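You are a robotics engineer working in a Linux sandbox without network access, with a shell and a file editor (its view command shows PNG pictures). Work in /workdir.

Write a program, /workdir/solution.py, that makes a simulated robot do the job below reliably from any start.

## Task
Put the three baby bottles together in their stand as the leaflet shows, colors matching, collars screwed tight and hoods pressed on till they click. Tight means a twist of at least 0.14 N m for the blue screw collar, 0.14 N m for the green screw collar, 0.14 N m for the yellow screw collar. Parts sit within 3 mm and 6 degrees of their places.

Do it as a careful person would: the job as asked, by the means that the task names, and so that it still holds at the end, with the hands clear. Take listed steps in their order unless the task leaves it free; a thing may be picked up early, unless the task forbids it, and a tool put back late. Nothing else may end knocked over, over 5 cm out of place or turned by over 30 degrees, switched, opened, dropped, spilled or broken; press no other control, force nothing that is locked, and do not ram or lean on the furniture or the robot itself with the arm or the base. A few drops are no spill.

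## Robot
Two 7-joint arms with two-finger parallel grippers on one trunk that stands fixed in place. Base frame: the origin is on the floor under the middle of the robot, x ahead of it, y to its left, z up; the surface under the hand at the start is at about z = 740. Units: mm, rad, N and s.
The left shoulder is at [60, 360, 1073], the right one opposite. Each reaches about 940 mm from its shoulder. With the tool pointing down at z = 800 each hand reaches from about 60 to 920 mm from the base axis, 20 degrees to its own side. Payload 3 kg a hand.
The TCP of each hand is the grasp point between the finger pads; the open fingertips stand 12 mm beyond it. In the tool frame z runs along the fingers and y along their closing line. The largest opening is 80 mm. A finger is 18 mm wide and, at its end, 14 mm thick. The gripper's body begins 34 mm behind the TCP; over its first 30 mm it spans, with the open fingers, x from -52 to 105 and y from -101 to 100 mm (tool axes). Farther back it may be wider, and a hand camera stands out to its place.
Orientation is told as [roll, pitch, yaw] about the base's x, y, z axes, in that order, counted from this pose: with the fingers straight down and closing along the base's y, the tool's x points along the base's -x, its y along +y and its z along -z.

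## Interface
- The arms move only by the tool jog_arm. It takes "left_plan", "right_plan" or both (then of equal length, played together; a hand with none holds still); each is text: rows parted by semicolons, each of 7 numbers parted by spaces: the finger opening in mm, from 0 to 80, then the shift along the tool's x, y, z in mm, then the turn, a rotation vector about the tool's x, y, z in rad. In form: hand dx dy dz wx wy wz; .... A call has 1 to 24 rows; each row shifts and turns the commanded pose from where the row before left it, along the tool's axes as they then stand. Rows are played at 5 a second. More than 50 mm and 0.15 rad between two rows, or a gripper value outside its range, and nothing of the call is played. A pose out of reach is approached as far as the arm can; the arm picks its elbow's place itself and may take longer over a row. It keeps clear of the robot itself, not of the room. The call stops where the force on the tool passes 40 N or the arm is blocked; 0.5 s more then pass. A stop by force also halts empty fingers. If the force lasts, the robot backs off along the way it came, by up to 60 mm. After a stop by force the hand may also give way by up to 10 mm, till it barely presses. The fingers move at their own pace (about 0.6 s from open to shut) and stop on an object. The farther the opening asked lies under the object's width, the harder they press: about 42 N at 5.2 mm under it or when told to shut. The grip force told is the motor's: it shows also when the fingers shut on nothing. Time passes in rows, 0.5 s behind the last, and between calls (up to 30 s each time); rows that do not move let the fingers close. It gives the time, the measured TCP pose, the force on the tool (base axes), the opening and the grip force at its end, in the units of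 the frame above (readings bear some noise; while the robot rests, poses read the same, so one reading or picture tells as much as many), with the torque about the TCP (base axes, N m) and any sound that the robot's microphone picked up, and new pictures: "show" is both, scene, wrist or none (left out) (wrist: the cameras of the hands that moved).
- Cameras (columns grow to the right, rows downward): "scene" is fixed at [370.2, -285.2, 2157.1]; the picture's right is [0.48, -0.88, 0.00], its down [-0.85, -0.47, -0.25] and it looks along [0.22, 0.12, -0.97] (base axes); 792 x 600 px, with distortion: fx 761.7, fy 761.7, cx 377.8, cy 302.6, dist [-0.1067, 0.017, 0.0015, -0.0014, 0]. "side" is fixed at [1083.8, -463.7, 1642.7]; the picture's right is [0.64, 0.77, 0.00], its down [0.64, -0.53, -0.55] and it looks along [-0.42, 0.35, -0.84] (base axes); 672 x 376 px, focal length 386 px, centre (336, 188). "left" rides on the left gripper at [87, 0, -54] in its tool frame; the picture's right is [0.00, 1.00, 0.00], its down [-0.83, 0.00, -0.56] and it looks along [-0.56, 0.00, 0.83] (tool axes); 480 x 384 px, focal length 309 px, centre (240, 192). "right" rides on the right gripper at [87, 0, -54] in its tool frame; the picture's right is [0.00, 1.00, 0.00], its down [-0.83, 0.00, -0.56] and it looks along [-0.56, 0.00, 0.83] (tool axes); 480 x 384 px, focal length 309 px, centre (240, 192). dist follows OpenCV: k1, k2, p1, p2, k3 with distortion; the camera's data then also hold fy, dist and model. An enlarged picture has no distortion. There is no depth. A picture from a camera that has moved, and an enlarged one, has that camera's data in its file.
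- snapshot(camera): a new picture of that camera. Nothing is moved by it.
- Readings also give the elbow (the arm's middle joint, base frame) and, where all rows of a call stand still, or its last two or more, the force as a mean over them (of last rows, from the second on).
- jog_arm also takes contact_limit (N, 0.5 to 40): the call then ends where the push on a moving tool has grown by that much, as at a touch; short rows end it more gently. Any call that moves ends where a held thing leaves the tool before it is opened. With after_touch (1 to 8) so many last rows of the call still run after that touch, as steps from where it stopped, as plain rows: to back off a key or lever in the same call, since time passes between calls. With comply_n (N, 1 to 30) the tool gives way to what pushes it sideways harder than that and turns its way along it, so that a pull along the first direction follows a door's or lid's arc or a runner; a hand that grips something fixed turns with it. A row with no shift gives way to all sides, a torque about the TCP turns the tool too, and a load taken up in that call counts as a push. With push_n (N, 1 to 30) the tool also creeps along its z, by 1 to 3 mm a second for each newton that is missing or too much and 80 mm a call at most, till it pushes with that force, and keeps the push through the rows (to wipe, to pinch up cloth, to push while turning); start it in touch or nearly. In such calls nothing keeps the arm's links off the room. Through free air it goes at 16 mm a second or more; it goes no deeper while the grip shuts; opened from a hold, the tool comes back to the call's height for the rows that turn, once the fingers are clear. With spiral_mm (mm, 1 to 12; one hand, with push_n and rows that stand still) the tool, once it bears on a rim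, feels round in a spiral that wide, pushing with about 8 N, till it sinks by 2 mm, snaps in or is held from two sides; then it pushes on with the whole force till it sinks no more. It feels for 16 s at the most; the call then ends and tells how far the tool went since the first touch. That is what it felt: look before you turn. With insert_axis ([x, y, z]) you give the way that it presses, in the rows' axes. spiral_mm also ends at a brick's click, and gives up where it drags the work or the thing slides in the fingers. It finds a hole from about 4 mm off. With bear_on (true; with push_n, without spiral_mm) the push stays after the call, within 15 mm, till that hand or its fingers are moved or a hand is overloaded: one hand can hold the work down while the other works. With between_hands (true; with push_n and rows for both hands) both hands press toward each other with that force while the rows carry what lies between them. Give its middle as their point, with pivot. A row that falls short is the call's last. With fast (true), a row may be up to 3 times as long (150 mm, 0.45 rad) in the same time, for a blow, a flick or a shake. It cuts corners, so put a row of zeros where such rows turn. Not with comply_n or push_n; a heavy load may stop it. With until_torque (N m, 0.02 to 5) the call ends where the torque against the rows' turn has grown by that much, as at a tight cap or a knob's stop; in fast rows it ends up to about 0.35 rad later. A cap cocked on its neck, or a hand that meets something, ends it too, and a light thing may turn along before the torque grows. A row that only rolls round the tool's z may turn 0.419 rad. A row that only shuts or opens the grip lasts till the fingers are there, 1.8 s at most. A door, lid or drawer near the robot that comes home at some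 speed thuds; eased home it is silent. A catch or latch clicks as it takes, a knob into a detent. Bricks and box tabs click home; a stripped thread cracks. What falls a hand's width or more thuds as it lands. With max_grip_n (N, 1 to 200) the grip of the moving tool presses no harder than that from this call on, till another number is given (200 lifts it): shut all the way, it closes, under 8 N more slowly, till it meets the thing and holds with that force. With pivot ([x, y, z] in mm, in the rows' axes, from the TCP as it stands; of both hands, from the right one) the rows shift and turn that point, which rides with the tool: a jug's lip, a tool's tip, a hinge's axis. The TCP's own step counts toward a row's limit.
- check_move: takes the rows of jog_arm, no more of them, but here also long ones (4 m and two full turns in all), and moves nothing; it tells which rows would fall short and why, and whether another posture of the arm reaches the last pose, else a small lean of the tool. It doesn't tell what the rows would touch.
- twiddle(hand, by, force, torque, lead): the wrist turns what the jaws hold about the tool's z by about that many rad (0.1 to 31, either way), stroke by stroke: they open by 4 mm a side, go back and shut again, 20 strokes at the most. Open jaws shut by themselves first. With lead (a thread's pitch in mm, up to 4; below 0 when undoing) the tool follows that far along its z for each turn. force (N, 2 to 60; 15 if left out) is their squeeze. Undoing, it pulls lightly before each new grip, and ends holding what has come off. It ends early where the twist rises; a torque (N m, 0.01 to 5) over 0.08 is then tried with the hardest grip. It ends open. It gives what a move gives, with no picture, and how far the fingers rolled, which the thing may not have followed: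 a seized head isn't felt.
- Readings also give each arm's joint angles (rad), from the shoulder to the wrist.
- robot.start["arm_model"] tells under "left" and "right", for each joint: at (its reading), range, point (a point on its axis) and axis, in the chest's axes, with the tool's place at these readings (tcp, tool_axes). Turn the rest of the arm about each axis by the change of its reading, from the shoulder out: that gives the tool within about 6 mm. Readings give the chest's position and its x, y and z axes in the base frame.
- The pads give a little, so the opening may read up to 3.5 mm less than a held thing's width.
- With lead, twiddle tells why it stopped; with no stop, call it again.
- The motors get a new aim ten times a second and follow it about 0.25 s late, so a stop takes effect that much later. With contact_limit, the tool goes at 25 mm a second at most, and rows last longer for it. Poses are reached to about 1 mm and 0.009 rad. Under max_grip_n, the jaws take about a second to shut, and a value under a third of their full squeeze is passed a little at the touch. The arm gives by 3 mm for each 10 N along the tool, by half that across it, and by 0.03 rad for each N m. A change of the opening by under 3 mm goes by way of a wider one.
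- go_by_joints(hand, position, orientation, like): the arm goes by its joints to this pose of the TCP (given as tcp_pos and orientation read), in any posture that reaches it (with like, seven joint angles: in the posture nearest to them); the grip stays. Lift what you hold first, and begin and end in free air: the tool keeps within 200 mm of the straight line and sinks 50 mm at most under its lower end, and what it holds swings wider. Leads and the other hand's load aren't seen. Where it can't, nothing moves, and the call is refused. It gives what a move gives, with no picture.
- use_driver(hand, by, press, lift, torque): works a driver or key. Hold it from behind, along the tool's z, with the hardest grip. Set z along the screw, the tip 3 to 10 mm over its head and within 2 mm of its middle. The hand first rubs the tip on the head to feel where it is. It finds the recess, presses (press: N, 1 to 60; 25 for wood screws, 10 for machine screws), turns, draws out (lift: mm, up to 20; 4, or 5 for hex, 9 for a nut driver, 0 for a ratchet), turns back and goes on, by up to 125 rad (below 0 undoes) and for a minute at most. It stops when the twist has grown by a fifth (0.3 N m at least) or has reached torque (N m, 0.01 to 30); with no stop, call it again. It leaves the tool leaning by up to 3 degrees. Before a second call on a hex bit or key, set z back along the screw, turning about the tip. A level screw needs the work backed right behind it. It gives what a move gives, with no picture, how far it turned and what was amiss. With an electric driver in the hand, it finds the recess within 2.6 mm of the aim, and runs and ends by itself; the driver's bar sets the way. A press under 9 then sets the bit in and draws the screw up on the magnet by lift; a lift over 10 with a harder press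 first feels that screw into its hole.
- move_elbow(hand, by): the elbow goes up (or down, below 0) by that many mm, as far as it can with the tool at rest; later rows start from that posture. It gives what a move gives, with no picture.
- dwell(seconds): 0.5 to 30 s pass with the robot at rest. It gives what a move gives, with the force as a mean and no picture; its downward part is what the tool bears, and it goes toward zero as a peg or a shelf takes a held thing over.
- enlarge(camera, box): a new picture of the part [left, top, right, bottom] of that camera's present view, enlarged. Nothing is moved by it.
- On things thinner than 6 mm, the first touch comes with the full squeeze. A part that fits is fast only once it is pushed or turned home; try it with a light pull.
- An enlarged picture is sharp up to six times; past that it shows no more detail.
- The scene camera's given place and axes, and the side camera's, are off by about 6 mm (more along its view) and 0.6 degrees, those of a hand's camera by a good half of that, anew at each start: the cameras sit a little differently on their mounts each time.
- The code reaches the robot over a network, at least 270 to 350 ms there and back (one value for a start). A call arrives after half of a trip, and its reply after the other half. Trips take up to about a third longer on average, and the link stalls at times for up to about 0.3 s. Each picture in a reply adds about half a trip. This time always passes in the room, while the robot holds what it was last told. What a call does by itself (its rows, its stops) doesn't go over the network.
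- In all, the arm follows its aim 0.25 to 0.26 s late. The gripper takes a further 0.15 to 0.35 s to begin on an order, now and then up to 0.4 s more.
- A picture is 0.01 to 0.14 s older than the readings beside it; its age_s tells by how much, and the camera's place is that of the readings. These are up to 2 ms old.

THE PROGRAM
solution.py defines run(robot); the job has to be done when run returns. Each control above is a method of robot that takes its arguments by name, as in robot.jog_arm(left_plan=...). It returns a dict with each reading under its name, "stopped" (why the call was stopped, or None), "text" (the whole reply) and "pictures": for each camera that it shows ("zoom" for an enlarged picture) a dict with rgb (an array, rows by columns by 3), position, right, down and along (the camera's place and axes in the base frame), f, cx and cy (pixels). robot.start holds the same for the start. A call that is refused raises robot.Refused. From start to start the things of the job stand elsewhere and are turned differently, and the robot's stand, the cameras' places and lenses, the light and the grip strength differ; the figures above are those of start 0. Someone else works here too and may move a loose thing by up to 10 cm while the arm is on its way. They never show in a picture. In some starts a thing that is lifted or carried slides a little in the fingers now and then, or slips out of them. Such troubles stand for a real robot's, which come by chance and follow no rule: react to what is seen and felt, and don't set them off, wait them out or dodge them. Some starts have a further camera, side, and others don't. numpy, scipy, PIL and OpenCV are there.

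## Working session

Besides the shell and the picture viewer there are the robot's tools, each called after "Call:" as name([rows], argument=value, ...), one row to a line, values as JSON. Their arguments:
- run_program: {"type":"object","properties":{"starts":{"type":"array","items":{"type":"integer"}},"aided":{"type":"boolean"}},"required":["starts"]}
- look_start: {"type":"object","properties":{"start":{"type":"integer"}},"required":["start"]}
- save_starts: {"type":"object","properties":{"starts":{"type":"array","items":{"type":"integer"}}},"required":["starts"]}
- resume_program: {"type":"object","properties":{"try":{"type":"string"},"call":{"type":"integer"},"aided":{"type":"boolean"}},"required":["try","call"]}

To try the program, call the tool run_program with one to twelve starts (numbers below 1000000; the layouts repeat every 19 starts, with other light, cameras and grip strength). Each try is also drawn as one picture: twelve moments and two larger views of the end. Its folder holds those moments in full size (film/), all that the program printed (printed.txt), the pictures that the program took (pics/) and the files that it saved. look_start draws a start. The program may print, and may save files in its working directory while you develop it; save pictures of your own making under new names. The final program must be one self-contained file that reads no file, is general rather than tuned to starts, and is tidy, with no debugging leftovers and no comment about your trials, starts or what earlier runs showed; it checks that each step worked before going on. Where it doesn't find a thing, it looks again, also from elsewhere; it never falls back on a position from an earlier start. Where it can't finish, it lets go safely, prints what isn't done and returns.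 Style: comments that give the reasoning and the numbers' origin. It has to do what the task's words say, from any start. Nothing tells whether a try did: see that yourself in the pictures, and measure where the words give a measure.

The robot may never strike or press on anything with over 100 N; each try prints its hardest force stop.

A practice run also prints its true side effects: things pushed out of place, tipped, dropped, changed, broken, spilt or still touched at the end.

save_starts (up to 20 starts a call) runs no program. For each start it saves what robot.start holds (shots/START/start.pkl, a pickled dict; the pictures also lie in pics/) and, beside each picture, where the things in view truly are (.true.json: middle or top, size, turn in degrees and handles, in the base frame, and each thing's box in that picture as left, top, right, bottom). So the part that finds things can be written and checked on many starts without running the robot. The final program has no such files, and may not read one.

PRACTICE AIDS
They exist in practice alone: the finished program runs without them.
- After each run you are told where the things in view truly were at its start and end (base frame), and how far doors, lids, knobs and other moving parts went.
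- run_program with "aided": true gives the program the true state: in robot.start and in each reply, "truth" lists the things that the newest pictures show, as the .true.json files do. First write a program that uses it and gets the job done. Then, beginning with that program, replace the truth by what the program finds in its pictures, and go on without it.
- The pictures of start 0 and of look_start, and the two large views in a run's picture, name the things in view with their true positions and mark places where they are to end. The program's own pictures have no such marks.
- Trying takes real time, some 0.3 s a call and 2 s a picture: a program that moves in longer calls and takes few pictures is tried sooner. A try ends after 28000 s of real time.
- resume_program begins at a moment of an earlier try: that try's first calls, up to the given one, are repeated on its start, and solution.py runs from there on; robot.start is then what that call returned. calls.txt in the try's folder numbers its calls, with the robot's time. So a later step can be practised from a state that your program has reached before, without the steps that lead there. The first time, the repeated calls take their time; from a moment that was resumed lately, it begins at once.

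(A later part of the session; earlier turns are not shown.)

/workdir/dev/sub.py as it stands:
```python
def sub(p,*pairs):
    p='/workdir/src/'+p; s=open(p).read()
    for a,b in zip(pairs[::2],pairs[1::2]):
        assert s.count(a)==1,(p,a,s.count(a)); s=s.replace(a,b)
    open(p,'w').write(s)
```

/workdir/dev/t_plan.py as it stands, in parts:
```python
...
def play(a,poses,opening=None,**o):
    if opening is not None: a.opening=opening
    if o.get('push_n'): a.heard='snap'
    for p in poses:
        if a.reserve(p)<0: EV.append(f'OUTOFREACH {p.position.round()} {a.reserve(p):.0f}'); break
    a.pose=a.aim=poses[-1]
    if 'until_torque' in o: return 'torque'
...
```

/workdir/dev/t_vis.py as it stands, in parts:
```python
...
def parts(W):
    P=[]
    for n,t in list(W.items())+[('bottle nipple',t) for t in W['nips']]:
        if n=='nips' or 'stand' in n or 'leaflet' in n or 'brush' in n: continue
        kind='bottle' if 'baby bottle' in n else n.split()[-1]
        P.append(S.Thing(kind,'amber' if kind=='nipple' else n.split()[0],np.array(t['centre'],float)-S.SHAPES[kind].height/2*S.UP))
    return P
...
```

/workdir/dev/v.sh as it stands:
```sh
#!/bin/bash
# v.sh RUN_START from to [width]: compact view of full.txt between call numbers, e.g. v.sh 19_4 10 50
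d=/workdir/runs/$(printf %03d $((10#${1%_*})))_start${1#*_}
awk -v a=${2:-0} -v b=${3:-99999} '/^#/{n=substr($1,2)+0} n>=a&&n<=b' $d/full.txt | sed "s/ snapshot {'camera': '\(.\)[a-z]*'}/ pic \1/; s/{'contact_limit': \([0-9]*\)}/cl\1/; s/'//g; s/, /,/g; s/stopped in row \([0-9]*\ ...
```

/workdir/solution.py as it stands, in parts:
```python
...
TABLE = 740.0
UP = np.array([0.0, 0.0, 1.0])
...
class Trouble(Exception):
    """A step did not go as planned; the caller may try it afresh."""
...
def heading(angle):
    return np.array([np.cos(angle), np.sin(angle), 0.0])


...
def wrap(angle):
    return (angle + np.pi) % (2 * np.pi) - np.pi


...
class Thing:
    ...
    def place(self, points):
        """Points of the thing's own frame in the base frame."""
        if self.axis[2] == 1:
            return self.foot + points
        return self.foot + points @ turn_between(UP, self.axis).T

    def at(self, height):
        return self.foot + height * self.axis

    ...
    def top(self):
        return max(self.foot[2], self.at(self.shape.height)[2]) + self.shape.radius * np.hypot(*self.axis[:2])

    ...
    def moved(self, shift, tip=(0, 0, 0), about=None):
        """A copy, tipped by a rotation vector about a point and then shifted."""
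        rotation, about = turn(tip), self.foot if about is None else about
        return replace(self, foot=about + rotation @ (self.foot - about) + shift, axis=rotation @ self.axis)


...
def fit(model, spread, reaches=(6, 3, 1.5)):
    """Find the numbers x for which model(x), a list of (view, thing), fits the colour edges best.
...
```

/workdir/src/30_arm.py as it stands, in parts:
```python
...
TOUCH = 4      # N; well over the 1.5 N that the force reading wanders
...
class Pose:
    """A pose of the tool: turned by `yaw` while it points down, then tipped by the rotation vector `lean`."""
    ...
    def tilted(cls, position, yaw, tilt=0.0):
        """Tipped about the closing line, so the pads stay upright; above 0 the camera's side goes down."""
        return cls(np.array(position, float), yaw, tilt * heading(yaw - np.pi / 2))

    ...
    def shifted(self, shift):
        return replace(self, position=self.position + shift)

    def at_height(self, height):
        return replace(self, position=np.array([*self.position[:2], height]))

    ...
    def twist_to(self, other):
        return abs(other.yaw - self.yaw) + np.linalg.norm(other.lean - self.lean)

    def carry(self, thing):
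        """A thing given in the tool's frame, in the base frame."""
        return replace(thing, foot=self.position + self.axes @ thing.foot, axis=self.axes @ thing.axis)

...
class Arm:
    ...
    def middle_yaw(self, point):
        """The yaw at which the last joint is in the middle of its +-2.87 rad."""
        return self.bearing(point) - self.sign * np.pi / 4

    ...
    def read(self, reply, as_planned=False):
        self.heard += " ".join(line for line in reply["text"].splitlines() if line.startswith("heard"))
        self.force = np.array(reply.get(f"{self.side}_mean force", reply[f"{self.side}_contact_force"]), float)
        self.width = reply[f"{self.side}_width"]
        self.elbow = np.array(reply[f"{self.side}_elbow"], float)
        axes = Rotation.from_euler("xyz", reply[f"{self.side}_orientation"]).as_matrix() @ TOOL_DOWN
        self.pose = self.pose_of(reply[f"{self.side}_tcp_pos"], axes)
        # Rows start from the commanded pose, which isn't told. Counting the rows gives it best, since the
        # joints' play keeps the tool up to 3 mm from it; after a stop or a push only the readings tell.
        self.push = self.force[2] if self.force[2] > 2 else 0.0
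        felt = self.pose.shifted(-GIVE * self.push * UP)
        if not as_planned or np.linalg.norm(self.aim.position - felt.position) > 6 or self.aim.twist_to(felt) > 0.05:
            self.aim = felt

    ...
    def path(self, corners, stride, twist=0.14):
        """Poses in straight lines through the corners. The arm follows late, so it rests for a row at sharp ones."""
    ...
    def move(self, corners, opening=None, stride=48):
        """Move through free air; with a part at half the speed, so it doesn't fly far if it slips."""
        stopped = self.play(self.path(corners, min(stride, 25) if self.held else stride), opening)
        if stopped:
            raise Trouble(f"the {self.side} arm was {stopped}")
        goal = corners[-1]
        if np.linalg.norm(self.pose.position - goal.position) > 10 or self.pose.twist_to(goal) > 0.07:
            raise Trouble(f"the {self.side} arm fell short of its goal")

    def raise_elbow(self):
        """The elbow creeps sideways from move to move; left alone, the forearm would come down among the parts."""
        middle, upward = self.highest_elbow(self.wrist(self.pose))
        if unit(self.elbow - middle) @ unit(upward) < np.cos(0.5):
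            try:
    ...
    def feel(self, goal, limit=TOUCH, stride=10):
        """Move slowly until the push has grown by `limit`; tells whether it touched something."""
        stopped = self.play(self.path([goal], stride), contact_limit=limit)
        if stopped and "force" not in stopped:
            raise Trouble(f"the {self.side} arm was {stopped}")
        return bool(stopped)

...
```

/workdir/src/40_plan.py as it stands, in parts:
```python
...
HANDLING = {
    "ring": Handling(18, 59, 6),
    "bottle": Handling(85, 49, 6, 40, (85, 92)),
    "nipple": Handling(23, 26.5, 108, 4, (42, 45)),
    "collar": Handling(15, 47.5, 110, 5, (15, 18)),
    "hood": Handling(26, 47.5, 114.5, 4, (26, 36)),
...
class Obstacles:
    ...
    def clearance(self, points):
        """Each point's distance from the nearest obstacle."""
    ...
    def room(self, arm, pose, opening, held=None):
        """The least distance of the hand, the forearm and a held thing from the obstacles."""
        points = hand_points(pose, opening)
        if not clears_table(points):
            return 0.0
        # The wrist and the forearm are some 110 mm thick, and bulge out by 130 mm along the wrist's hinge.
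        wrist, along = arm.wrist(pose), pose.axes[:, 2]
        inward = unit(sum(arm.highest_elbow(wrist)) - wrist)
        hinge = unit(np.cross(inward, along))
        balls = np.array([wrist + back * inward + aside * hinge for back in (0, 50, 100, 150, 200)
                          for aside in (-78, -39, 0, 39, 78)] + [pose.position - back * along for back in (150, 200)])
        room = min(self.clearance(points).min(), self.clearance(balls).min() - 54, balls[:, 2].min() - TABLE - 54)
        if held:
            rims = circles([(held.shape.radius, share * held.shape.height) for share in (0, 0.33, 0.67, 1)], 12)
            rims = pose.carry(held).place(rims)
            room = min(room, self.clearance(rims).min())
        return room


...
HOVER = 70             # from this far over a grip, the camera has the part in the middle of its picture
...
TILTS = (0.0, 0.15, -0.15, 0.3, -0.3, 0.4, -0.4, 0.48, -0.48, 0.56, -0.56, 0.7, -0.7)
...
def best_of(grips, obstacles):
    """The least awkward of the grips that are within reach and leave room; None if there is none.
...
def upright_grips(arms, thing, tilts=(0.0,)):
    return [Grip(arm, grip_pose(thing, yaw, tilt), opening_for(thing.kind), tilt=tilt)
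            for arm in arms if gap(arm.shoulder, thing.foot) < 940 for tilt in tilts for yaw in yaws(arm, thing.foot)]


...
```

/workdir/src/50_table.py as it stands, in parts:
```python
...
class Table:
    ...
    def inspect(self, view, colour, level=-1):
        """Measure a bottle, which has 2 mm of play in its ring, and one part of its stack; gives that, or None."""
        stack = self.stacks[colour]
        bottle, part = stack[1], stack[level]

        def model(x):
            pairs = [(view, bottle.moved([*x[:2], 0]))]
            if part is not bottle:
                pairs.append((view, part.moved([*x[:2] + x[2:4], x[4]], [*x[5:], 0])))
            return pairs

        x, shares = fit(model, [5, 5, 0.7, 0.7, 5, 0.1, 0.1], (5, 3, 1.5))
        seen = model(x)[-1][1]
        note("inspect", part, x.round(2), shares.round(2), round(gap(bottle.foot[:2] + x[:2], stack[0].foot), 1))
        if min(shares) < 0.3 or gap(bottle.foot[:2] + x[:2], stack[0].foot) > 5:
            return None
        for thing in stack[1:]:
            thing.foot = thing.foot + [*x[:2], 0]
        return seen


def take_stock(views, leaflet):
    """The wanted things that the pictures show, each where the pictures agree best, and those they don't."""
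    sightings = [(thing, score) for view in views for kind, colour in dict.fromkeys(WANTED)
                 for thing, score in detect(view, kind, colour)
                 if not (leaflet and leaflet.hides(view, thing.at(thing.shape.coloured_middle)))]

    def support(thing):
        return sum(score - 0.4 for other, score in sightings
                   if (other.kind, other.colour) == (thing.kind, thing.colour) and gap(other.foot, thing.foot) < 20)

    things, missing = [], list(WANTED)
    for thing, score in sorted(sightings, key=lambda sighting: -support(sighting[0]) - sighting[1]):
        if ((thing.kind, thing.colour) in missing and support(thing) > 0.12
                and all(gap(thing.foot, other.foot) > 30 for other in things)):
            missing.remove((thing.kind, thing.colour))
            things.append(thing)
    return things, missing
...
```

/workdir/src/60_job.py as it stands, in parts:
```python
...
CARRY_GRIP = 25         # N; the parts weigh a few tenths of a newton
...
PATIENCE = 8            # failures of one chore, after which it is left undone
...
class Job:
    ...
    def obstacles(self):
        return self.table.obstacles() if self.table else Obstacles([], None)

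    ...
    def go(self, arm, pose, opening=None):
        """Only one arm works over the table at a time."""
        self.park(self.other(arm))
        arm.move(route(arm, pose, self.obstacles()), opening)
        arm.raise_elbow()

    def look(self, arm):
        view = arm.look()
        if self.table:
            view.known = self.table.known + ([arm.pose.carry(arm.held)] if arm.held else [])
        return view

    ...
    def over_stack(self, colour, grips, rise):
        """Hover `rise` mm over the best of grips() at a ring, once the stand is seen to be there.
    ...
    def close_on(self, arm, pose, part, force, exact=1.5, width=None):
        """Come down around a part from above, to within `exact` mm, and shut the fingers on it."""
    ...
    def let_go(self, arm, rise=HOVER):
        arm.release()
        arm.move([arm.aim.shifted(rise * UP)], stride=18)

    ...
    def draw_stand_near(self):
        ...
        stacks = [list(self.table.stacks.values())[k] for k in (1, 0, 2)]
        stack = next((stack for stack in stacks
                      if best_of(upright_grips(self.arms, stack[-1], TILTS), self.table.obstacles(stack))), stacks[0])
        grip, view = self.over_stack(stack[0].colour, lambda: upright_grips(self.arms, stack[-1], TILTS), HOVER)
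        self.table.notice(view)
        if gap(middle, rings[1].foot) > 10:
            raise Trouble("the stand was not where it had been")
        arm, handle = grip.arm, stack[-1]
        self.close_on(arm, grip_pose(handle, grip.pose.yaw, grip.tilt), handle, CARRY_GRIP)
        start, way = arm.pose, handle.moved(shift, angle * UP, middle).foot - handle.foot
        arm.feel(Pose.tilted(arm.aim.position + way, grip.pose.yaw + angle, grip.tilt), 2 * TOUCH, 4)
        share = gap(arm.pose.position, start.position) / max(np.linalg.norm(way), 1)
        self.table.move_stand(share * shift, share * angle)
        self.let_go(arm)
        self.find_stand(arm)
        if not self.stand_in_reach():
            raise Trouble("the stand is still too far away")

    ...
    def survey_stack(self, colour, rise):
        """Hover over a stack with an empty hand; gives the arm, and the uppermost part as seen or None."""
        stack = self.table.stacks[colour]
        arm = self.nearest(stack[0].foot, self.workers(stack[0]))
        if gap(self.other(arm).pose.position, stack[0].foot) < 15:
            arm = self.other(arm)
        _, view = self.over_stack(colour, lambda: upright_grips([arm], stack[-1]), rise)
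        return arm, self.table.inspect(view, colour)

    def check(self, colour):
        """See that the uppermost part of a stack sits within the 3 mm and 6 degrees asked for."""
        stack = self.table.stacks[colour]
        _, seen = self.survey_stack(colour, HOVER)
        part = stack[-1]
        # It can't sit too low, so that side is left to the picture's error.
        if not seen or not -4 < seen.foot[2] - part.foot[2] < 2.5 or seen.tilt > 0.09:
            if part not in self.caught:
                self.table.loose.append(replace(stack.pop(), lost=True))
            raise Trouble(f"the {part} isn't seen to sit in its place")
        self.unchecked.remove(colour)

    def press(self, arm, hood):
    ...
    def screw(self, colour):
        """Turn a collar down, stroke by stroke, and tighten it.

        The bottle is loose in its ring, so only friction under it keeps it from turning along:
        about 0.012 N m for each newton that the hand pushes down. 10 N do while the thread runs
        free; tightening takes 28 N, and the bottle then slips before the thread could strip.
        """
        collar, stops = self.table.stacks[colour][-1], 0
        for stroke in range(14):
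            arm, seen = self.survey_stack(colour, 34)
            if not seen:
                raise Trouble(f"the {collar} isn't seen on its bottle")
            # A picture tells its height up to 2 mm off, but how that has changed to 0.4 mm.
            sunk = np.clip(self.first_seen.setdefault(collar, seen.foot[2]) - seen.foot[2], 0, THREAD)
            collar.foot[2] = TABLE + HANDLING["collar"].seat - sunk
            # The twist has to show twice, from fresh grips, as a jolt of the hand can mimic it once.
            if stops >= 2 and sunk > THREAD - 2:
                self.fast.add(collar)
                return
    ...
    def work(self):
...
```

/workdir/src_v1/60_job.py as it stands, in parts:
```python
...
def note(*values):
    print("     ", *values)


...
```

```bash
cd /workdir; grep -h "until_torque" runs/022*/full.txt | grep -o "push_n.\{0,4\}.*" | sed "s/'//g; s/, /,/g; s/stopped in row \([0-9]*\) ([a-z]* hand): the/r\1/; s/; the commanded pose.*//; s/,until_torque: 0.24}//; s/ torque grew by the amount asked//" | cut -c1-130; grep -c "shut to" runs/022*/full.txt
```

```text
push_n: 10 p=[784.7,112.7,872.2] o=[-0.005,0.003,-2.63] F=[-2.2,2.9,9.1] Tz=-0.01 w=41.0  
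push_n: 10 p=[786.3,113.3,869.9] o=[-0.002,0.0,-2.632] F=[-1.0,2.5,9.7] Tz=0.03 w=39.8  
push_n: 10 p=[785.0,112.2,869.3] o=[0.005,-0.003,-2.632] F=[0.1,1.3,8.9] Tz=-0.01 w=40.8  
push_n: 28 p=[787.6,110.1,869.1] o=[-0.009,-0.01,-0.546] F=[-2.6,-0.5,3.2] Tz=0.03 w=39.9  STOP r10
push_n: 28 p=[790.0,111.7,869.6] o=[0.003,-0.017,0.087] F=[-1.2,1.5,4.0] Tz=0.02 w=40.5  STOP r3
push_n: 10 p=[779.3,36.2,873.4] o=[-0.003,0.004,-2.719] F=[-1.0,2.0,9.2] Tz=-0.02 w=39.8  
push_n: 10 p=[780.8,36.5,871.1] o=[-0.003,0.004,-2.721] F=[-1.0,3.4,10.4] Tz=-0.02 w=40.6  
push_n: 10 p=[780.4,36.6,869.0] o=[-0.002,-0.005,-2.726] F=[-1.5,4.2,9.6] Tz=0.02 w=40.2  
push_n: 28 p=[782.2,34.2,869.1] o=[-0.014,-0.021,-0.538] F=[-0.8,-0.8,3.5] Tz=-0.01 w=40.9  STOP r9
push_n: 28 p=[782.2,35.7,868.0] o=[-0.002,-0.01,-0.07] F=[-2.6,0.7,3.3] Tz=0.03 w=40.4  STOP r3
push_n: 10 p=[772.0,-38.6,872.9] o=[0.002,0.0,-1.274] F=[-0.5,-1.3,10.0] Tz=0.0 w=40.6  
push_n: 10 p=[773.7,-38.5,871.0] o=[-0.004,0.006,-1.279] F=[-1.3,-1.6,9.8] Tz=0.0 w=40.3  
push_n: 10 p=[773.8,-38.4,869.1] o=[0.0,-0.002,-1.272] F=[-2.4,-0.2,8.2] Tz=-0.01 w=39.8  
push_n: 28 p=[774.2,-36.9,868.9] o=[0.003,-0.016,0.927] F=[-0.7,0.5,2.4] Tz=-0.03 w=40.4  STOP r9
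push_n: 28 p=[775.9,-38.6,869.4] o=[0.0,-0.006,1.452] F=[-0.5,-0.9,3.6] Tz=0.03 w=40.5  STOP r3
push_n: 10 p=[697.5,-46.5,871.7] o=[-0.002,-0.003,-1.236] F=[-1.8,0.2,9.1] Tz=0.01 w=40.4  
push_n: 10 p=[698.6,-44.6,871.2] o=[0.0,0.003,-1.244] F=[-4.2,-0.1,10.6] Tz=0.04 w=40.6  
push_n: 10 p=[698.0,-44.5,869.3] o=[0.0,-0.003,-1.248] F=[-4.0,-2.8,9.2] Tz=0.01 w=40.6  
push_n: 28 p=[701.4,-44.5,868.9] o=[-0.009,-0.011,0.939] F=[-0.9,0.4,3.8] Tz=0.0 w=41.0  STOP r9
push_n: 28 p=[700.7,-43.2,868.7] o=[-0.009,-0.003,1.436] F=[-0.9,-0.7,3.5] Tz=0.03 w=40.3  STOP r3
push_n: 10 p=[698.3,-120.9,871.4] o=[0.001,0.0,-1.346] F=[-1.6,-0.7,9.9] Tz=0.02 w=40.2  
push_n: 10 p=[698.9,-121.1,871.0] o=[0.0,0.004,-1.337] F=[-1.7,-1.0,9.4] Tz=-0.01 w=40.9  
push_n: 10 p=[699.3,-120.9,867.7] o=[0.0,-0.005,-1.344] F=[-2.7,-0.4,10.7] Tz=0.01 w=41.0  
push_n: 28 p=[702.8,-119.8,868.7] o=[-0.01,-0.009,0.855] F=[-1.5,-0.9,3.2] Tz=0.0 w=41.1  STOP r9
push_n: 28 p=[700.7,-117.8,869.3] o=[-0.002,-0.004,1.334] F=[-1.9,-0.6,4.1] Tz=0.0 w=41.0  STOP r3
push_n: 10 p=[700.1,-197.1,873.1] o=[0.0,-0.007,-1.433] F=[-1.9,-0.6,8.7] Tz=0.01 w=41.0  
push_n: 10 p=[700.0,-197.3,870.8] o=[-0.007,0.002,-1.45] F=[-4.1,-1.1,11.1] Tz=0.02 w=40.1  
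push_n: 10 p=[700.8,-196.0,869.4] o=[-0.003,0.005,-1.452] F=[-4.8,-0.3,9.2] Tz=0.06 w=41.0  
push_n: 28 p=[703.8,-195.9,867.9] o=[-0.003,-0.007,0.677] F=[-3.0,-1.6,5.0] Tz=0.02 w=40.0  STOP r9
push_n: 28 p=[702.6,-196.7,869.0] o=[0.003,-0.009,1.262] F=[-0.8,-0.7,3.2] Tz=0.01 w=40.5  STOP r3
push_n: 10 p=[750.5,-109.4,871.7] o=[0.004,0.005,-1.348] F=[-0.9,-0.7,9.6] Tz=-0.01 w=40.1  
push_n: 10 p=[751.5,-109.0,871.4] o=[-0.01,-0.002,-1.349] F=[-3.4,0.6,10.7] Tz=0.01 w=40.9  
push_n: 10 p=[750.2,-109.0,869.1] o=[0.0,-0.007,-1.354] F=[-2.2,-2.3,9.1] Tz=0.01 w=40.2  
push_n: 28 p=[753.6,-107.7,867.9] o=[0.002,-0.009,0.86] F=[-2.3,0.5,2.8] Tz=0.01 w=41.2  STOP r8
push_n: 28 p=[753.1,-108.1,867.7] o=[-0.002,-0.011,1.379] F=[-1.5,-0.9,4.0] Tz=-0.02 w=41.1  STOP r3
push_n: 10 p=[756.9,-33.7,873.1] o=[0.004,-0.002,-1.265] F=[-1.0,0.7,8.1] Tz=-0.05 w=41.1  
push_n: 10 p=[757.8,-33.3,869.8] o=[0.002,0.003,-1.26] F=[-2.3,0.4,9.4] Tz=-0.01 w=40.1  
push_n: 10 p=[758.1,-32.9,868.8] o=[0.004,-0.002,-1.26] F=[-2.1,1.0,8.7] Tz=0.03 w=41.2  
push_n: 28 p=[759.5,-34.1,868.9] o=[-0.004,-0.009,0.791] F=[-0.3,-1.3,1.8] Tz=0.05 w=40.2  STOP r11
push_n: 28 p=[760.5,-31.5,868.6] o=[-0.005,-0.007,1.518] F=[-1.6,-1.1,4.1] Tz=0.0 w=40.8  STOP r2
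push_n: 10 p=[764.1,42.0,871.3] o=[0.0,0.009,-2.724] F=[-0.4,1.2,10.6] Tz=-0.04 w=41.1  
push_n: 10 p=[763.6,40.7,870.5] o=[-0.009,-0.004,-2.725] F=[0.4,3.1,12.3] Tz=-0.02 w=41.1  
push_n: 10 p=[765.0,42.4,868.8] o=[-0.004,0.0,-2.725] F=[-0.6,3.9,8.6] Tz=0.05 w=40.1  
push_n: 28 p=[766.7,38.2,869.1] o=[-0.009,-0.021,-0.576] F=[-0.9,-0.6,4.1] Tz=0.01 w=40.6  STOP r9
push_n: 28 p=[765.9,40.6,869.1] o=[0.005,-0.009,-0.075] F=[-1.2,0.2,4.6] Tz=0.04 w=40.7  STOP r3
push_n: 10 p=[707.7,-182.4,871.4] o=[0.004,0.0,-1.428] F=[-2.2,-2.2,11.1] Tz=-0.01 w=40.7  
push_n: 10 p=[708.6,-181.2,869.5] o=[-0.003,0.002,-1.433] F=[-3.1,-0.3,11.4] Tz=-0.01 w=40.7  
push_n: 10 p=[708.7,-181.5,868.6] o=[-0.002,0.002,-1.429] F=[-2.0,0.5,9.8] Tz=0.01 w=41.2  
push_n: 28 p=[712.0,-182.1,868.7] o=[-0.012,-0.002,0.77] F=[-1.2,-0.8,2.7] Tz=0.03 w=40.7  STOP r8
push_n: 28 p=[710.0,-181.7,867.5] o=[0.003,-0.002,1.26] F=[-2.0,-0.9,3.9] Tz=0.02 w=40.1  STOP r3
push_n: 10 p=[746.0,-115.4,872.9] o=[0.004,0.0,-1.353] F=[0.6,0.6,10.7] Tz=-0.03 w=40.4  
push_n: 10 p=[746.1,-115.1,870.6] o=[-0.005,0.0,-1.358] F=[-2.1,-0.7,9.7] Tz=0.0 w=41.0  
push_n: 10 p=[746.9,-116.0,869.1] o=[0.002,0.0,-1.36] F=[-2.5,0.9,10.7] Tz=0.0 w=40.4  
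push_n: 28 p=[748.5,-114.4,868.8] o=[0.002,-0.012,0.79] F=[-0.8,-0.4,5.6] Tz=0.01 w=41.0  STOP r9
push_n: 28 p=[749.7,-114.0,868.6] o=[-0.005,-0.007,1.3] F=[-1.6,0.1,3.9] Tz=0.07 w=41.1  STOP r3
push_n: 10 p=[784.0,-48.9,872.6] o=[-0.009,-0.002,-1.288] F=[-3.5,-1.8,9.6] Tz=0.01 w=40.6  
push_n: 10 p=[784.2,-48.4,869.5] o=[0.007,0.005,-1.293] F=[-0.9,-2.1,9.8] Tz=-0.01 w=40.4  
push_n: 10 p=[784.6,-48.2,868.1] o=[0.002,0.0,-1.29] F=[-2.3,0.2,8.7] Tz=-0.01 w=41.2  
push_n: 28 p=[786.5,-47.6,867.7] o=[0.005,-0.002,0.805] F=[-1.1,-1.4,3.1] Tz=0.02 w=40.7  STOP r10
push_n: 28 p=[785.8,-48.4,867.5] o=[0.002,-0.003,1.461] F=[-2.4,-1.2,4.4] Tz=0.05 w=40.3  STOP r3
runs/022_start0/full.txt:0
runs/022_start1/full.txt:0
runs/022_start2/full.txt:1
runs/022_start6/full.txt:0
```

```bash
cd /workdir; dev/v.sh 22_0 108 128 250; dev/v.sh 22_6 44 72 200
```

```text
#108 feel/approach l n=3 cl4 p=[779.2,37.1,855.5] o=[-0.009,-0.005,-1.054] F=[0.2,-0.5,-0.2] Tz=-0.02 w=48.4 | green bottle [778,39,825] t0
#109 feel/approach l n=10 cl4 p=[778.6,37.3,845.5] o=[-0.011,-0.005,-1.054] F=[-0.1,-0.5,-0.3] Tz=0.01 w=48.4 STOP r6 force | green bottle [777,39,815] t1
 short 15.5 [-0.1 -0.5 -0.3]
#110 mount/work l n=3 {push_n: 6,spiral_mm: 3} p=[780.1,37.3,830.5] o=[-0.014,-0.002,-1.038] F=[-4.4,-1.3,6.2] Tz=0.08 w=48.4 [the left tool went since the first touch: [1.5,0.3,0.0]] | blue bottle [784,114,800] t0 | green bottle [779,39,800] t1
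 spiral 0.5 [-0.18 -1.31 5.22]
#111 release/let_go l n=2 p=[779.5,37.9,830.6] o=[-0.012,-0.007,-1.056] F=[-1.9,-3.3,3.5] Tz=0.0 w=48.4
#112 grip/release l n=1 {g: 200} p=[779.4,37.9,830.5] o=[-0.012,-0.005,-1.056] F=[0.7,0.0,0.0] Tz=0.01 w=62.4
#113 move/let_go l n=6 p=[781.0,38.7,898.6] o=[-0.005,0.002,-1.056] F=[-0.2,-1.0,0.1] Tz=-0.03 w=62.4
 CHORE check the green bottle
#114 move/go l n=6 p=[776.9,39.0,900.2] o=[0.003,0.002,-1.073] F=[0.7,-0.2,-0.4] Tz=-0.04 w=62.4
#115 pic l
 stand {blue: np.float64(1.1),green: np.float64(0.75),yellow: np.float64(0.76)} [0.4 0.3] -0.01
 inspect green bottle [ 0.72 -1.08 0. 0. 0. 0. 0. ] [0.8] 1.3
 CHORE put the yellow bottle in its ring
#116 move/park l n=18 p=[429.2,527.4,1030.0] o=[0.007,-0.009,-0.014] F=[0.8,0.0,0.4] Tz=0.0 w=62.4
While trying to put the yellow bottle in its ring: the left arm fell short of its goal.

#117 move/recover l n=2 p=[429.3,527.3,1030.0] o=[0.007,-0.009,-0.014] F=[0.2,0.1,0.4] Tz=0.01 w=62.4
#118 move/recover r n=2 p=[425.3,-519.1,1030.2] o=[-0.002,0.004,0.005] F=[0.4,0.2,0.2] Tz=0.0 w=61.7
 CHORE check the blue bottle
#119 move/go l n=17 p=[778.8,112.5,901.1] o=[-0.005,-0.002,-1.114] F=[-0.2,-0.2,-0.8] Tz=0.01 w=62.4
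#120 pic l
 stand {blue: np.float64(1.14),green: np.float64(1.15),yellow: np.float64(0.69)} [ 0.2 -0. ] -0.001
 inspect blue bottle [-0.38 -0.25 0. 0. 0. 0. 0. ] [0.77] 0.9
 CHORE check the green bottle
#121 move/go l n=4 p=[773.0,35.1,900.4] o=[-0.007,-0.002,-1.059] F=[-0.3,-0.7,-0.5] Tz=0.02 w=62.4
#122 pic l
 stand {blue: np.float64(1.02),green: np.float64(1.12),yellow: np.float64(0.78)} [-0.1 -0.2] -0.005
 inspect green bottle [0.01 0.08 0. 0. 0. 0. 0. ] [0.77] 1.2
 CHORE put the yellow bottle in its ring
#123 move/park l n=18 p=[418.2,520.9,1030.8] o=[0.0,0.002,-0.002] F=[-1.2,0.5,-0.8] Tz=0.0 w=62.4
#124 move/go r n=16 p=[849.3,-253.1,892.1] o=[-0.006,0.004,0.171] F=[0.1,0.2,-0.1] Tz=-0.01 w=63.4
#125 pic r
#126 feel/approach r n=7 cl4 p=[846.6,-255.5,845.1] o=[-0.006,0.004,0.172] F=[0.2,0.3,0.5] Tz=-0.01 w=63.4
#127 feel/approach r n=9 cl4 p=[845.9,-256.2,826.0] o=[-0.006,0.004,0.172] F=[0.7,0.3,1.3] Tz=0.02 w=63.4
#128 grip/close_on r n=1 {g: 25} p=[845.9,-256.2,826.1] o=[-0.006,0.004,0.172] F=[-0.1,-0.1,0.0] Tz=0.0 w=48.9
#44 grip/release r n=1 {g: 200} p=[661.5,-293.6,763.4] o=[0.0,0.002,0.143] F=[-0.6,0.7,0.7] Tz=0.02 w=39.6
#45 move/let_go r n=6 p=[661.6,-293.0,833.1] o=[0.0,0.002,0.143] F=[-0.1,-0.2,-0.6] Tz=-0.03 w=39.6
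#46 pic r
#47 move/go r n=10 p=[793.0,-89.1,835.2] o=[-0.002,-0.004,0.393] F=[0.0,-1.0,0.4] Tz=-0.03 w=72.5
#48 move_elbow {hand: right,by: 29.359209280966297}
#49 pic r
 stand {blue: np.float64(0.92),green: np.float64(0.95),yellow: np.float64(0.92)} [-2.7 1. ] -0.001
#50 feel/approach r n=8 cl4 p=[789.6,-85.2,785.1] o=[-0.001,-0.004,0.393] F=[0.3,-0.5,-0.2] Tz=-0.01 w=72.5
#51 feel/approach r n=3 cl4 p=[790.3,-87.8,776.5] o=[-0.001,-0.004,0.391] F=[-0.8,-0.1,0.4] Tz=0.02 w=72.5
#52 feel/approach r n=7 cl4 p=[790.7,-86.9,763.8] o=[-0.001,-0.004,0.391] F=[0.5,0.4,0.2] Tz=-0.01 w=72.5
#53 grip/close_on r n=1 {g: 25} p=[790.7,-87.0,763.9] o=[-0.001,-0.004,0.391] F=[-0.6,-0.3,1.5] Tz=-0.07 w=59.2
#54 feel/draw_stand_near r n=14 cl8 p=[750.5,-112.2,763.5] o=[0.0,0.0,0.831] F=[-2.0,0.2,2.1] Tz=-0.03 w=58.7 | bottle stand [752,-111,754] t0 y61
#55 grip/release r n=1 {g: 200} p=[750.5,-112.1,763.5] o=[0.0,0.0,0.831] F=[0.4,0.1,-0.5] Tz=-0.01 w=72.5
#56 move/let_go r n=6 p=[750.6,-112.0,832.6] o=[0.0,0.002,0.831] F=[0.2,0.3,-0.1] Tz=-0.01 w=72.5
#57 move/go r n=10 p=[626.4,-156.3,1028.9] o=[0.003,0.002,0.347] F=[0.8,0.5,0.4] Tz=0.0 w=79.4
#58 move_elbow {hand: right,by: 38.14231659363281}
#59 pic r
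 stand {blue: np.float64(0.98),green: np.float64(1.0),yellow: np.float64(1.0)} [0.9 1. ] -0.092
While trying to draw the stand within reach: the stand is still too far away.

#60 move/recover l n=2 p=[419.8,520.7,1028.7] o=[-0.002,0.0,-0.002] F=[-0.7,0.4,-0.7] Tz=0.0 w=79.7
#61 move/recover r n=2 p=[626.3,-156.5,1029.3] o=[0.002,-0.003,0.347] F=[0.1,1.2,0.3] Tz=-0.02 w=79.4
 CHORE draw the stand within reach
#62 move/go r n=10 p=[749.2,-110.4,834.0] o=[0.0,-0.004,0.386] F=[0.6,-0.3,0.0] Tz=0.02 w=72.6
#63 move_elbow {hand: right,by: 40.697408766832496}
#64 pic r
 stand {blue: np.float64(0.86),green: np.float64(0.95),yellow: np.float64(0.86)} [-0.4 -0.3] -0.004
#65 feel/approach r n=7 cl4 p=[754.0,-111.1,785.1] o=[0.0,-0.004,0.384] F=[0.4,0.7,-1.2] Tz=-0.01 w=72.6
#66 feel/approach r n=3 cl4 p=[750.6,-110.7,777.8] o=[0.0,-0.004,0.384] F=[-0.2,0.0,0.6] Tz=0.01 w=72.6
#67 feel/approach r n=7 cl4 p=[750.2,-111.0,763.2] o=[0.0,-0.004,0.384] F=[-0.4,0.2,0.5] Tz=-0.03 w=72.6
#68 grip/close_on r n=1 {g: 25} p=[750.2,-111.1,763.3] o=[0.002,-0.004,0.384] F=[0.3,0.4,0.2] Tz=0.07 w=58.5
#69 feel/draw_stand_near r n=5 cl8 p=[743.8,-116.5,763.4] o=[0.002,-0.002,0.384] F=[-1.4,0.3,0.9] Tz=-0.02 w=58.5 | bottle stand [745,-116,754] t0 y61
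#70 grip/release r n=1 {g: 200} p=[743.9,-116.9,763.4] o=[0.002,-0.002,0.384] F=[0.3,-0.2,0.2] Tz=0.02 w=73.0
#71 move/let_go r n=6 p=[743.8,-116.9,834.4] o=[0.002,-0.002,0.384] F=[0.3,0.3,-0.5] Tz=0.0 w=73.0
#72 move/go r n=10 p=[621.8,-162.2,1030.9] o=[0.002,-0.003,0.344] F=[-0.6,0.9,-0.3] Tz=-0.02 w=80.0
```

```bash
cd /workdir/dev; python3 - <<'EOF'
from sub import sub
sub('30_arm.py',
'''self.aim.twist_to(felt) > 0.05:''','''self.aim.twist_to(felt) > 0.02:''',
'''        stopped = self.play(self.path(corners, min(stride, 25) if self.held else stride), opening)
        if stopped:
            raise Trouble(f"the {self.side} arm was {stopped}")
        goal = corners[-1]
        if np.linalg.norm(self.pose.position - goal.position) > 10 or self.pose.twist_to(goal) > 0.07:
''','''        goal = corners[-1]
        # The rows run along the tool's axes, which are known to 0.02 rad.
        allowance = 10 + 0.02 * np.linalg.norm(goal.position - self.aim.position)
        stopped = self.play(self.path(corners, min(stride, 25) if self.held else stride), opening)
        if stopped:
            raise Trouble(f"the {self.side} arm was {stopped}")
        if np.linalg.norm(self.pose.position - goal.position) > allowance or self.pose.twist_to(goal) > 0.07:
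''')
sub('40_plan.py',
'''            rims = pose.carry(held).place(rims)
            room = min(room, self.clearance(rims).min())
''','''            # On the way it may slide down in the fingers, by some 20 mm before they lose it.
            room = min(room, self.clearance(pose.carry(held).place(rims) - 20 * UP).min())
''')
sub('50_table.py',
'''        return seen


def take_stock''','''        return seen

    def askew(self, view, colour):
        """A bottle's play in its ring lets it jam at 10 degrees; gives the uppermost part if it is seen so."""
        ring, bottle, *parts = self.stacks[colour]

        def attempt(tip):
            def model(x):
                return [(view, part.moved(x[2] * UP, tip + [*x[:2], 0], ring.middle)) for part in [bottle, *parts[-1:]]]

            x, shares = fit(model, [0.1, 0.1, 2])
            note("askew", tip.round(2), x.round(2), shares.round(2))
            return min(shares), model(x)[-1][1]

        share, part = max((attempt(0.15 * heading(k * np.pi / 4)) for k in range(8)), key=lambda result: result[0])
        return part if share > 0.35 and part.tilt > 0.06 else None


def take_stock''')
sub('60_job.py',
'''        """Hover over a stack with an empty hand; gives the arm, and the uppermost part as seen or None."""
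''','''        """Hover over a stack with an empty hand; gives the arm and its picture."""
''',
'''        _, view = self.over_stack(colour, lambda: upright_grips([arm], stack[-1]), rise)
        return arm, self.table.inspect(view, colour)
''','''        return arm, self.over_stack(colour, lambda: upright_grips([arm], stack[-1]), rise)[1]
''',
'''        _, seen = self.survey_stack(colour, HOVER)
        part = stack[-1]
        # It can't sit too low, so that side is left to the picture's error.
        if not seen or not -4 < seen.foot[2] - part.foot[2] < 2.5 or seen.tilt > 0.09:
            if part not in self.caught:
                self.table.loose.append(replace(stack.pop(), lost=True))
            raise Trouble(f"the {part} isn't seen to sit in its place")
        self.unchecked.remove(colour)
''','''        arm, view = self.survey_stack(colour, HOVER)
        part, seen = stack[-1], self.table.inspect(view, colour)
        # It can't sit too low, so that side is left to the picture's error.
        if seen and -4 < seen.foot[2] - part.foot[2] < 2.5 and seen.tilt < 0.09:
            self.unchecked.remove(colour)
            return
        leaning = self.table.askew(view, colour)
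        if leaning:
            self.straighten(arm, stack, leaning)
        elif part not in self.caught:
            self.table.loose.append(replace(stack.pop(), lost=True))
        raise Trouble(f"the {part} was not seen to sit in its place")

    def straighten(self, arm, stack, leaning):
        """Take a stack's uppermost part where it leans to, and bring it back over the ring."""
        height = HANDLING[leaning.kind].height
        upright = replace(leaning, foot=leaning.at(height) - height * UP)
        grip = best_of(upright_grips([arm], upright, TILTS[:5]), self.table.obstacles(stack))
        if grip:
            self.go(arm, grip.pose.shifted(HOVER * UP), grip.opening + 4)
            self.close_on(arm, grip.pose, leaning, CARRY_GRIP)
            arm.feel(arm.aim.shifted(stack[-1].foot - upright.foot), 2 * TOUCH, 3)
            self.let_go(arm)
''',
'''        _, seen = self.survey_stack(colour, HOVER)
        if not arm.clicked''','''        seen = self.table.inspect(self.survey_stack(colour, HOVER)[1], colour)
        if not arm.clicked''',
'''            arm, seen = self.survey_stack(colour, 34)
''','''            arm, view = self.survey_stack(colour, 34)
            seen = self.table.inspect(view, colour)
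''',
'''handle, CARRY_GRIP)
        start, way''','''handle, 200)
        start, way''')
EOF
cat y1.py; cat > y2.py <<'EOF'
def _run(robot):
    job=Job(robot); sp=robot.start['truth']
    st=[t for t in sp if 'stand' in t['name']][0]; k=int(st['centre'][0]+st['centre'][1])%4
    chores=job.chores; done=[]
    stages=['nipple','collar','screw','hood']
    def knock(colour,angle):
        stack=job.table.stacks[colour]; top=stack[-1]; arm,_=job.survey_stack(colour,HOVER)
        d=heading(angle); z=TABLE+(128 if top.kind!='hood' else 135)
        if top.kind=='nipple': z=TABLE+126
        yaw=arm.middle_yaw(top.foot)+wrap(2*(angle-arm.middle_yaw(top.foot)))/2
        r={'nipple':14,'collar':20,'hood':23}[top.kind]
        p=Pose.tilted([*(top.foot-(r+9+4)*d)[:2],z],yaw)
        arm.move([p.at_height(TABLE+200)],0); arm.move([p],stride=15)
        arm.move([p.shifted(23*d)],stride=12); arm.move([p.shifted(10*d),p.shifted(10*d).at_height(TABLE+200)],stride=20)
        arm.grip(60); job.unchecked.add(colour); note('KNOCKED',colour,top.kind,angle); job.look(arm)
    def mine():
        if job.table:
            c=list(job.table.stacks)[1]; s=job.table.stacks[c]
            stage={3:'nipple',4:'screw' if s[-1] in job.fast else 'collar',5:'hood'}.get(len(s))
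            if stage and c not in job.unchecked and done.count(stage)<2 and not any(a.held for a in job.arms):
                done.append(stage); yield 'knock',knock,c,(k+len(done))*0.8
        for ch in chores():
            if job.table and ch[0].startswith(('put the','screw','press','bring')) and list(job.table.stacks)[1] not in ch[0]: continue
            yield ch
    job.chores=mine
    global PATIENCE; PATIENCE=14
    job.work()
EOF
./build.sh dev/y2.py; cp ../solution.py builds/023.py; python3 t_plan.py 3 13
```

```text
# deliberate drops
def _chores(job, allowed):
    fails=collections.Counter()
    for _ in range(30):
        ch=next((c for c in job.chores() if fails[c[0]]<3),None)
        if not ch or not ch[0].startswith(allowed): return
        note('CHORE',ch[0])
        try: ch[1](*ch[2:])
        except Trouble as t: print(ch[0],':',t); fails[ch[0]]+=1; job.recover(); job.unchecked.clear()
_A=('find','calib','put down','stand up')
def _run(robot):
    job=Job(robot); _chores(job,_A)
    seed=int(abs(robot.start['left_tcp_pos'][0]*10+robot.start['right_tcp_pos'][1]*1000))
    rng=np.random.default_rng(seed)
    kinds=list(rng.permutation(['bottle','hood','collar','nipple']))
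    for kind in kinds:
        opts=[(best_of(upright_grips(job.arms,p),job.table.obstacles([p])),p) for p in job.table.standing if p.kind==kind]
        opts=[o for o in opts if o[0]]
        if not opts: continue
        grip,part=min(opts,key=lambda o:o[0].cost+gap(o[1].foot,[700,0])/200); arm=grip.arm
        try:
            job.pick(grip,part)
            spots=[f for f in job.table.free_spots(part,()) if 620<f[0]<760 and gap(f,arm.shoulder)<760 and gap(f,arm.shoulder)>560]
            spot=max(spots[:60],key=lambda f:min(gap(f,t.foot) for t in job.table.known))
            tilt={'bottle':-0.9,'hood':-1.3,'collar':-1.45,'nipple':-1.3}[kind]
            for h in range({'bottle':100,'hood':50,'collar':70,'nipple':50}[kind],260,10):
                c=[Pose.tilted(spot+h*UP,y,tilt) for y in arm.bearing(spot)+np.array([2.0,-2.0,1.57,-1.57,2.3*-arm.sign,1.2,-1.2]) if abs(y-arm.middle_yaw(spot))<2.5]
                c=[p for p in c if arm.reserve(p)>20 and all(job.obstacles().room(arm,replace(p,lean=s*p.lean),70,arm.held)>10 for s in (0,.5,1))]
                if c: break
            pose=c[0]; job.go(arm,replace(pose,lean=0*UP)); arm.move([pose])
            job.table.loose.append(replace(arm.pose.carry(arm.held),lost=True)); arm.release(); arm.play([arm.aim]*3)
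            arm.move([arm.aim.shifted(90*UP)]); arm.move([replace(arm.aim,lean=0*UP)])
            print('DROPPED',part,h)
        except Trouble as t: print('exp',t); job.recover()
        _chores(job,_A)
    for a in job.arms: job.park(a)
2066 solution.py
3 12s gCl t0.30 room23; gC->816,210; yH->620,182
13 15s aN->606,182
```

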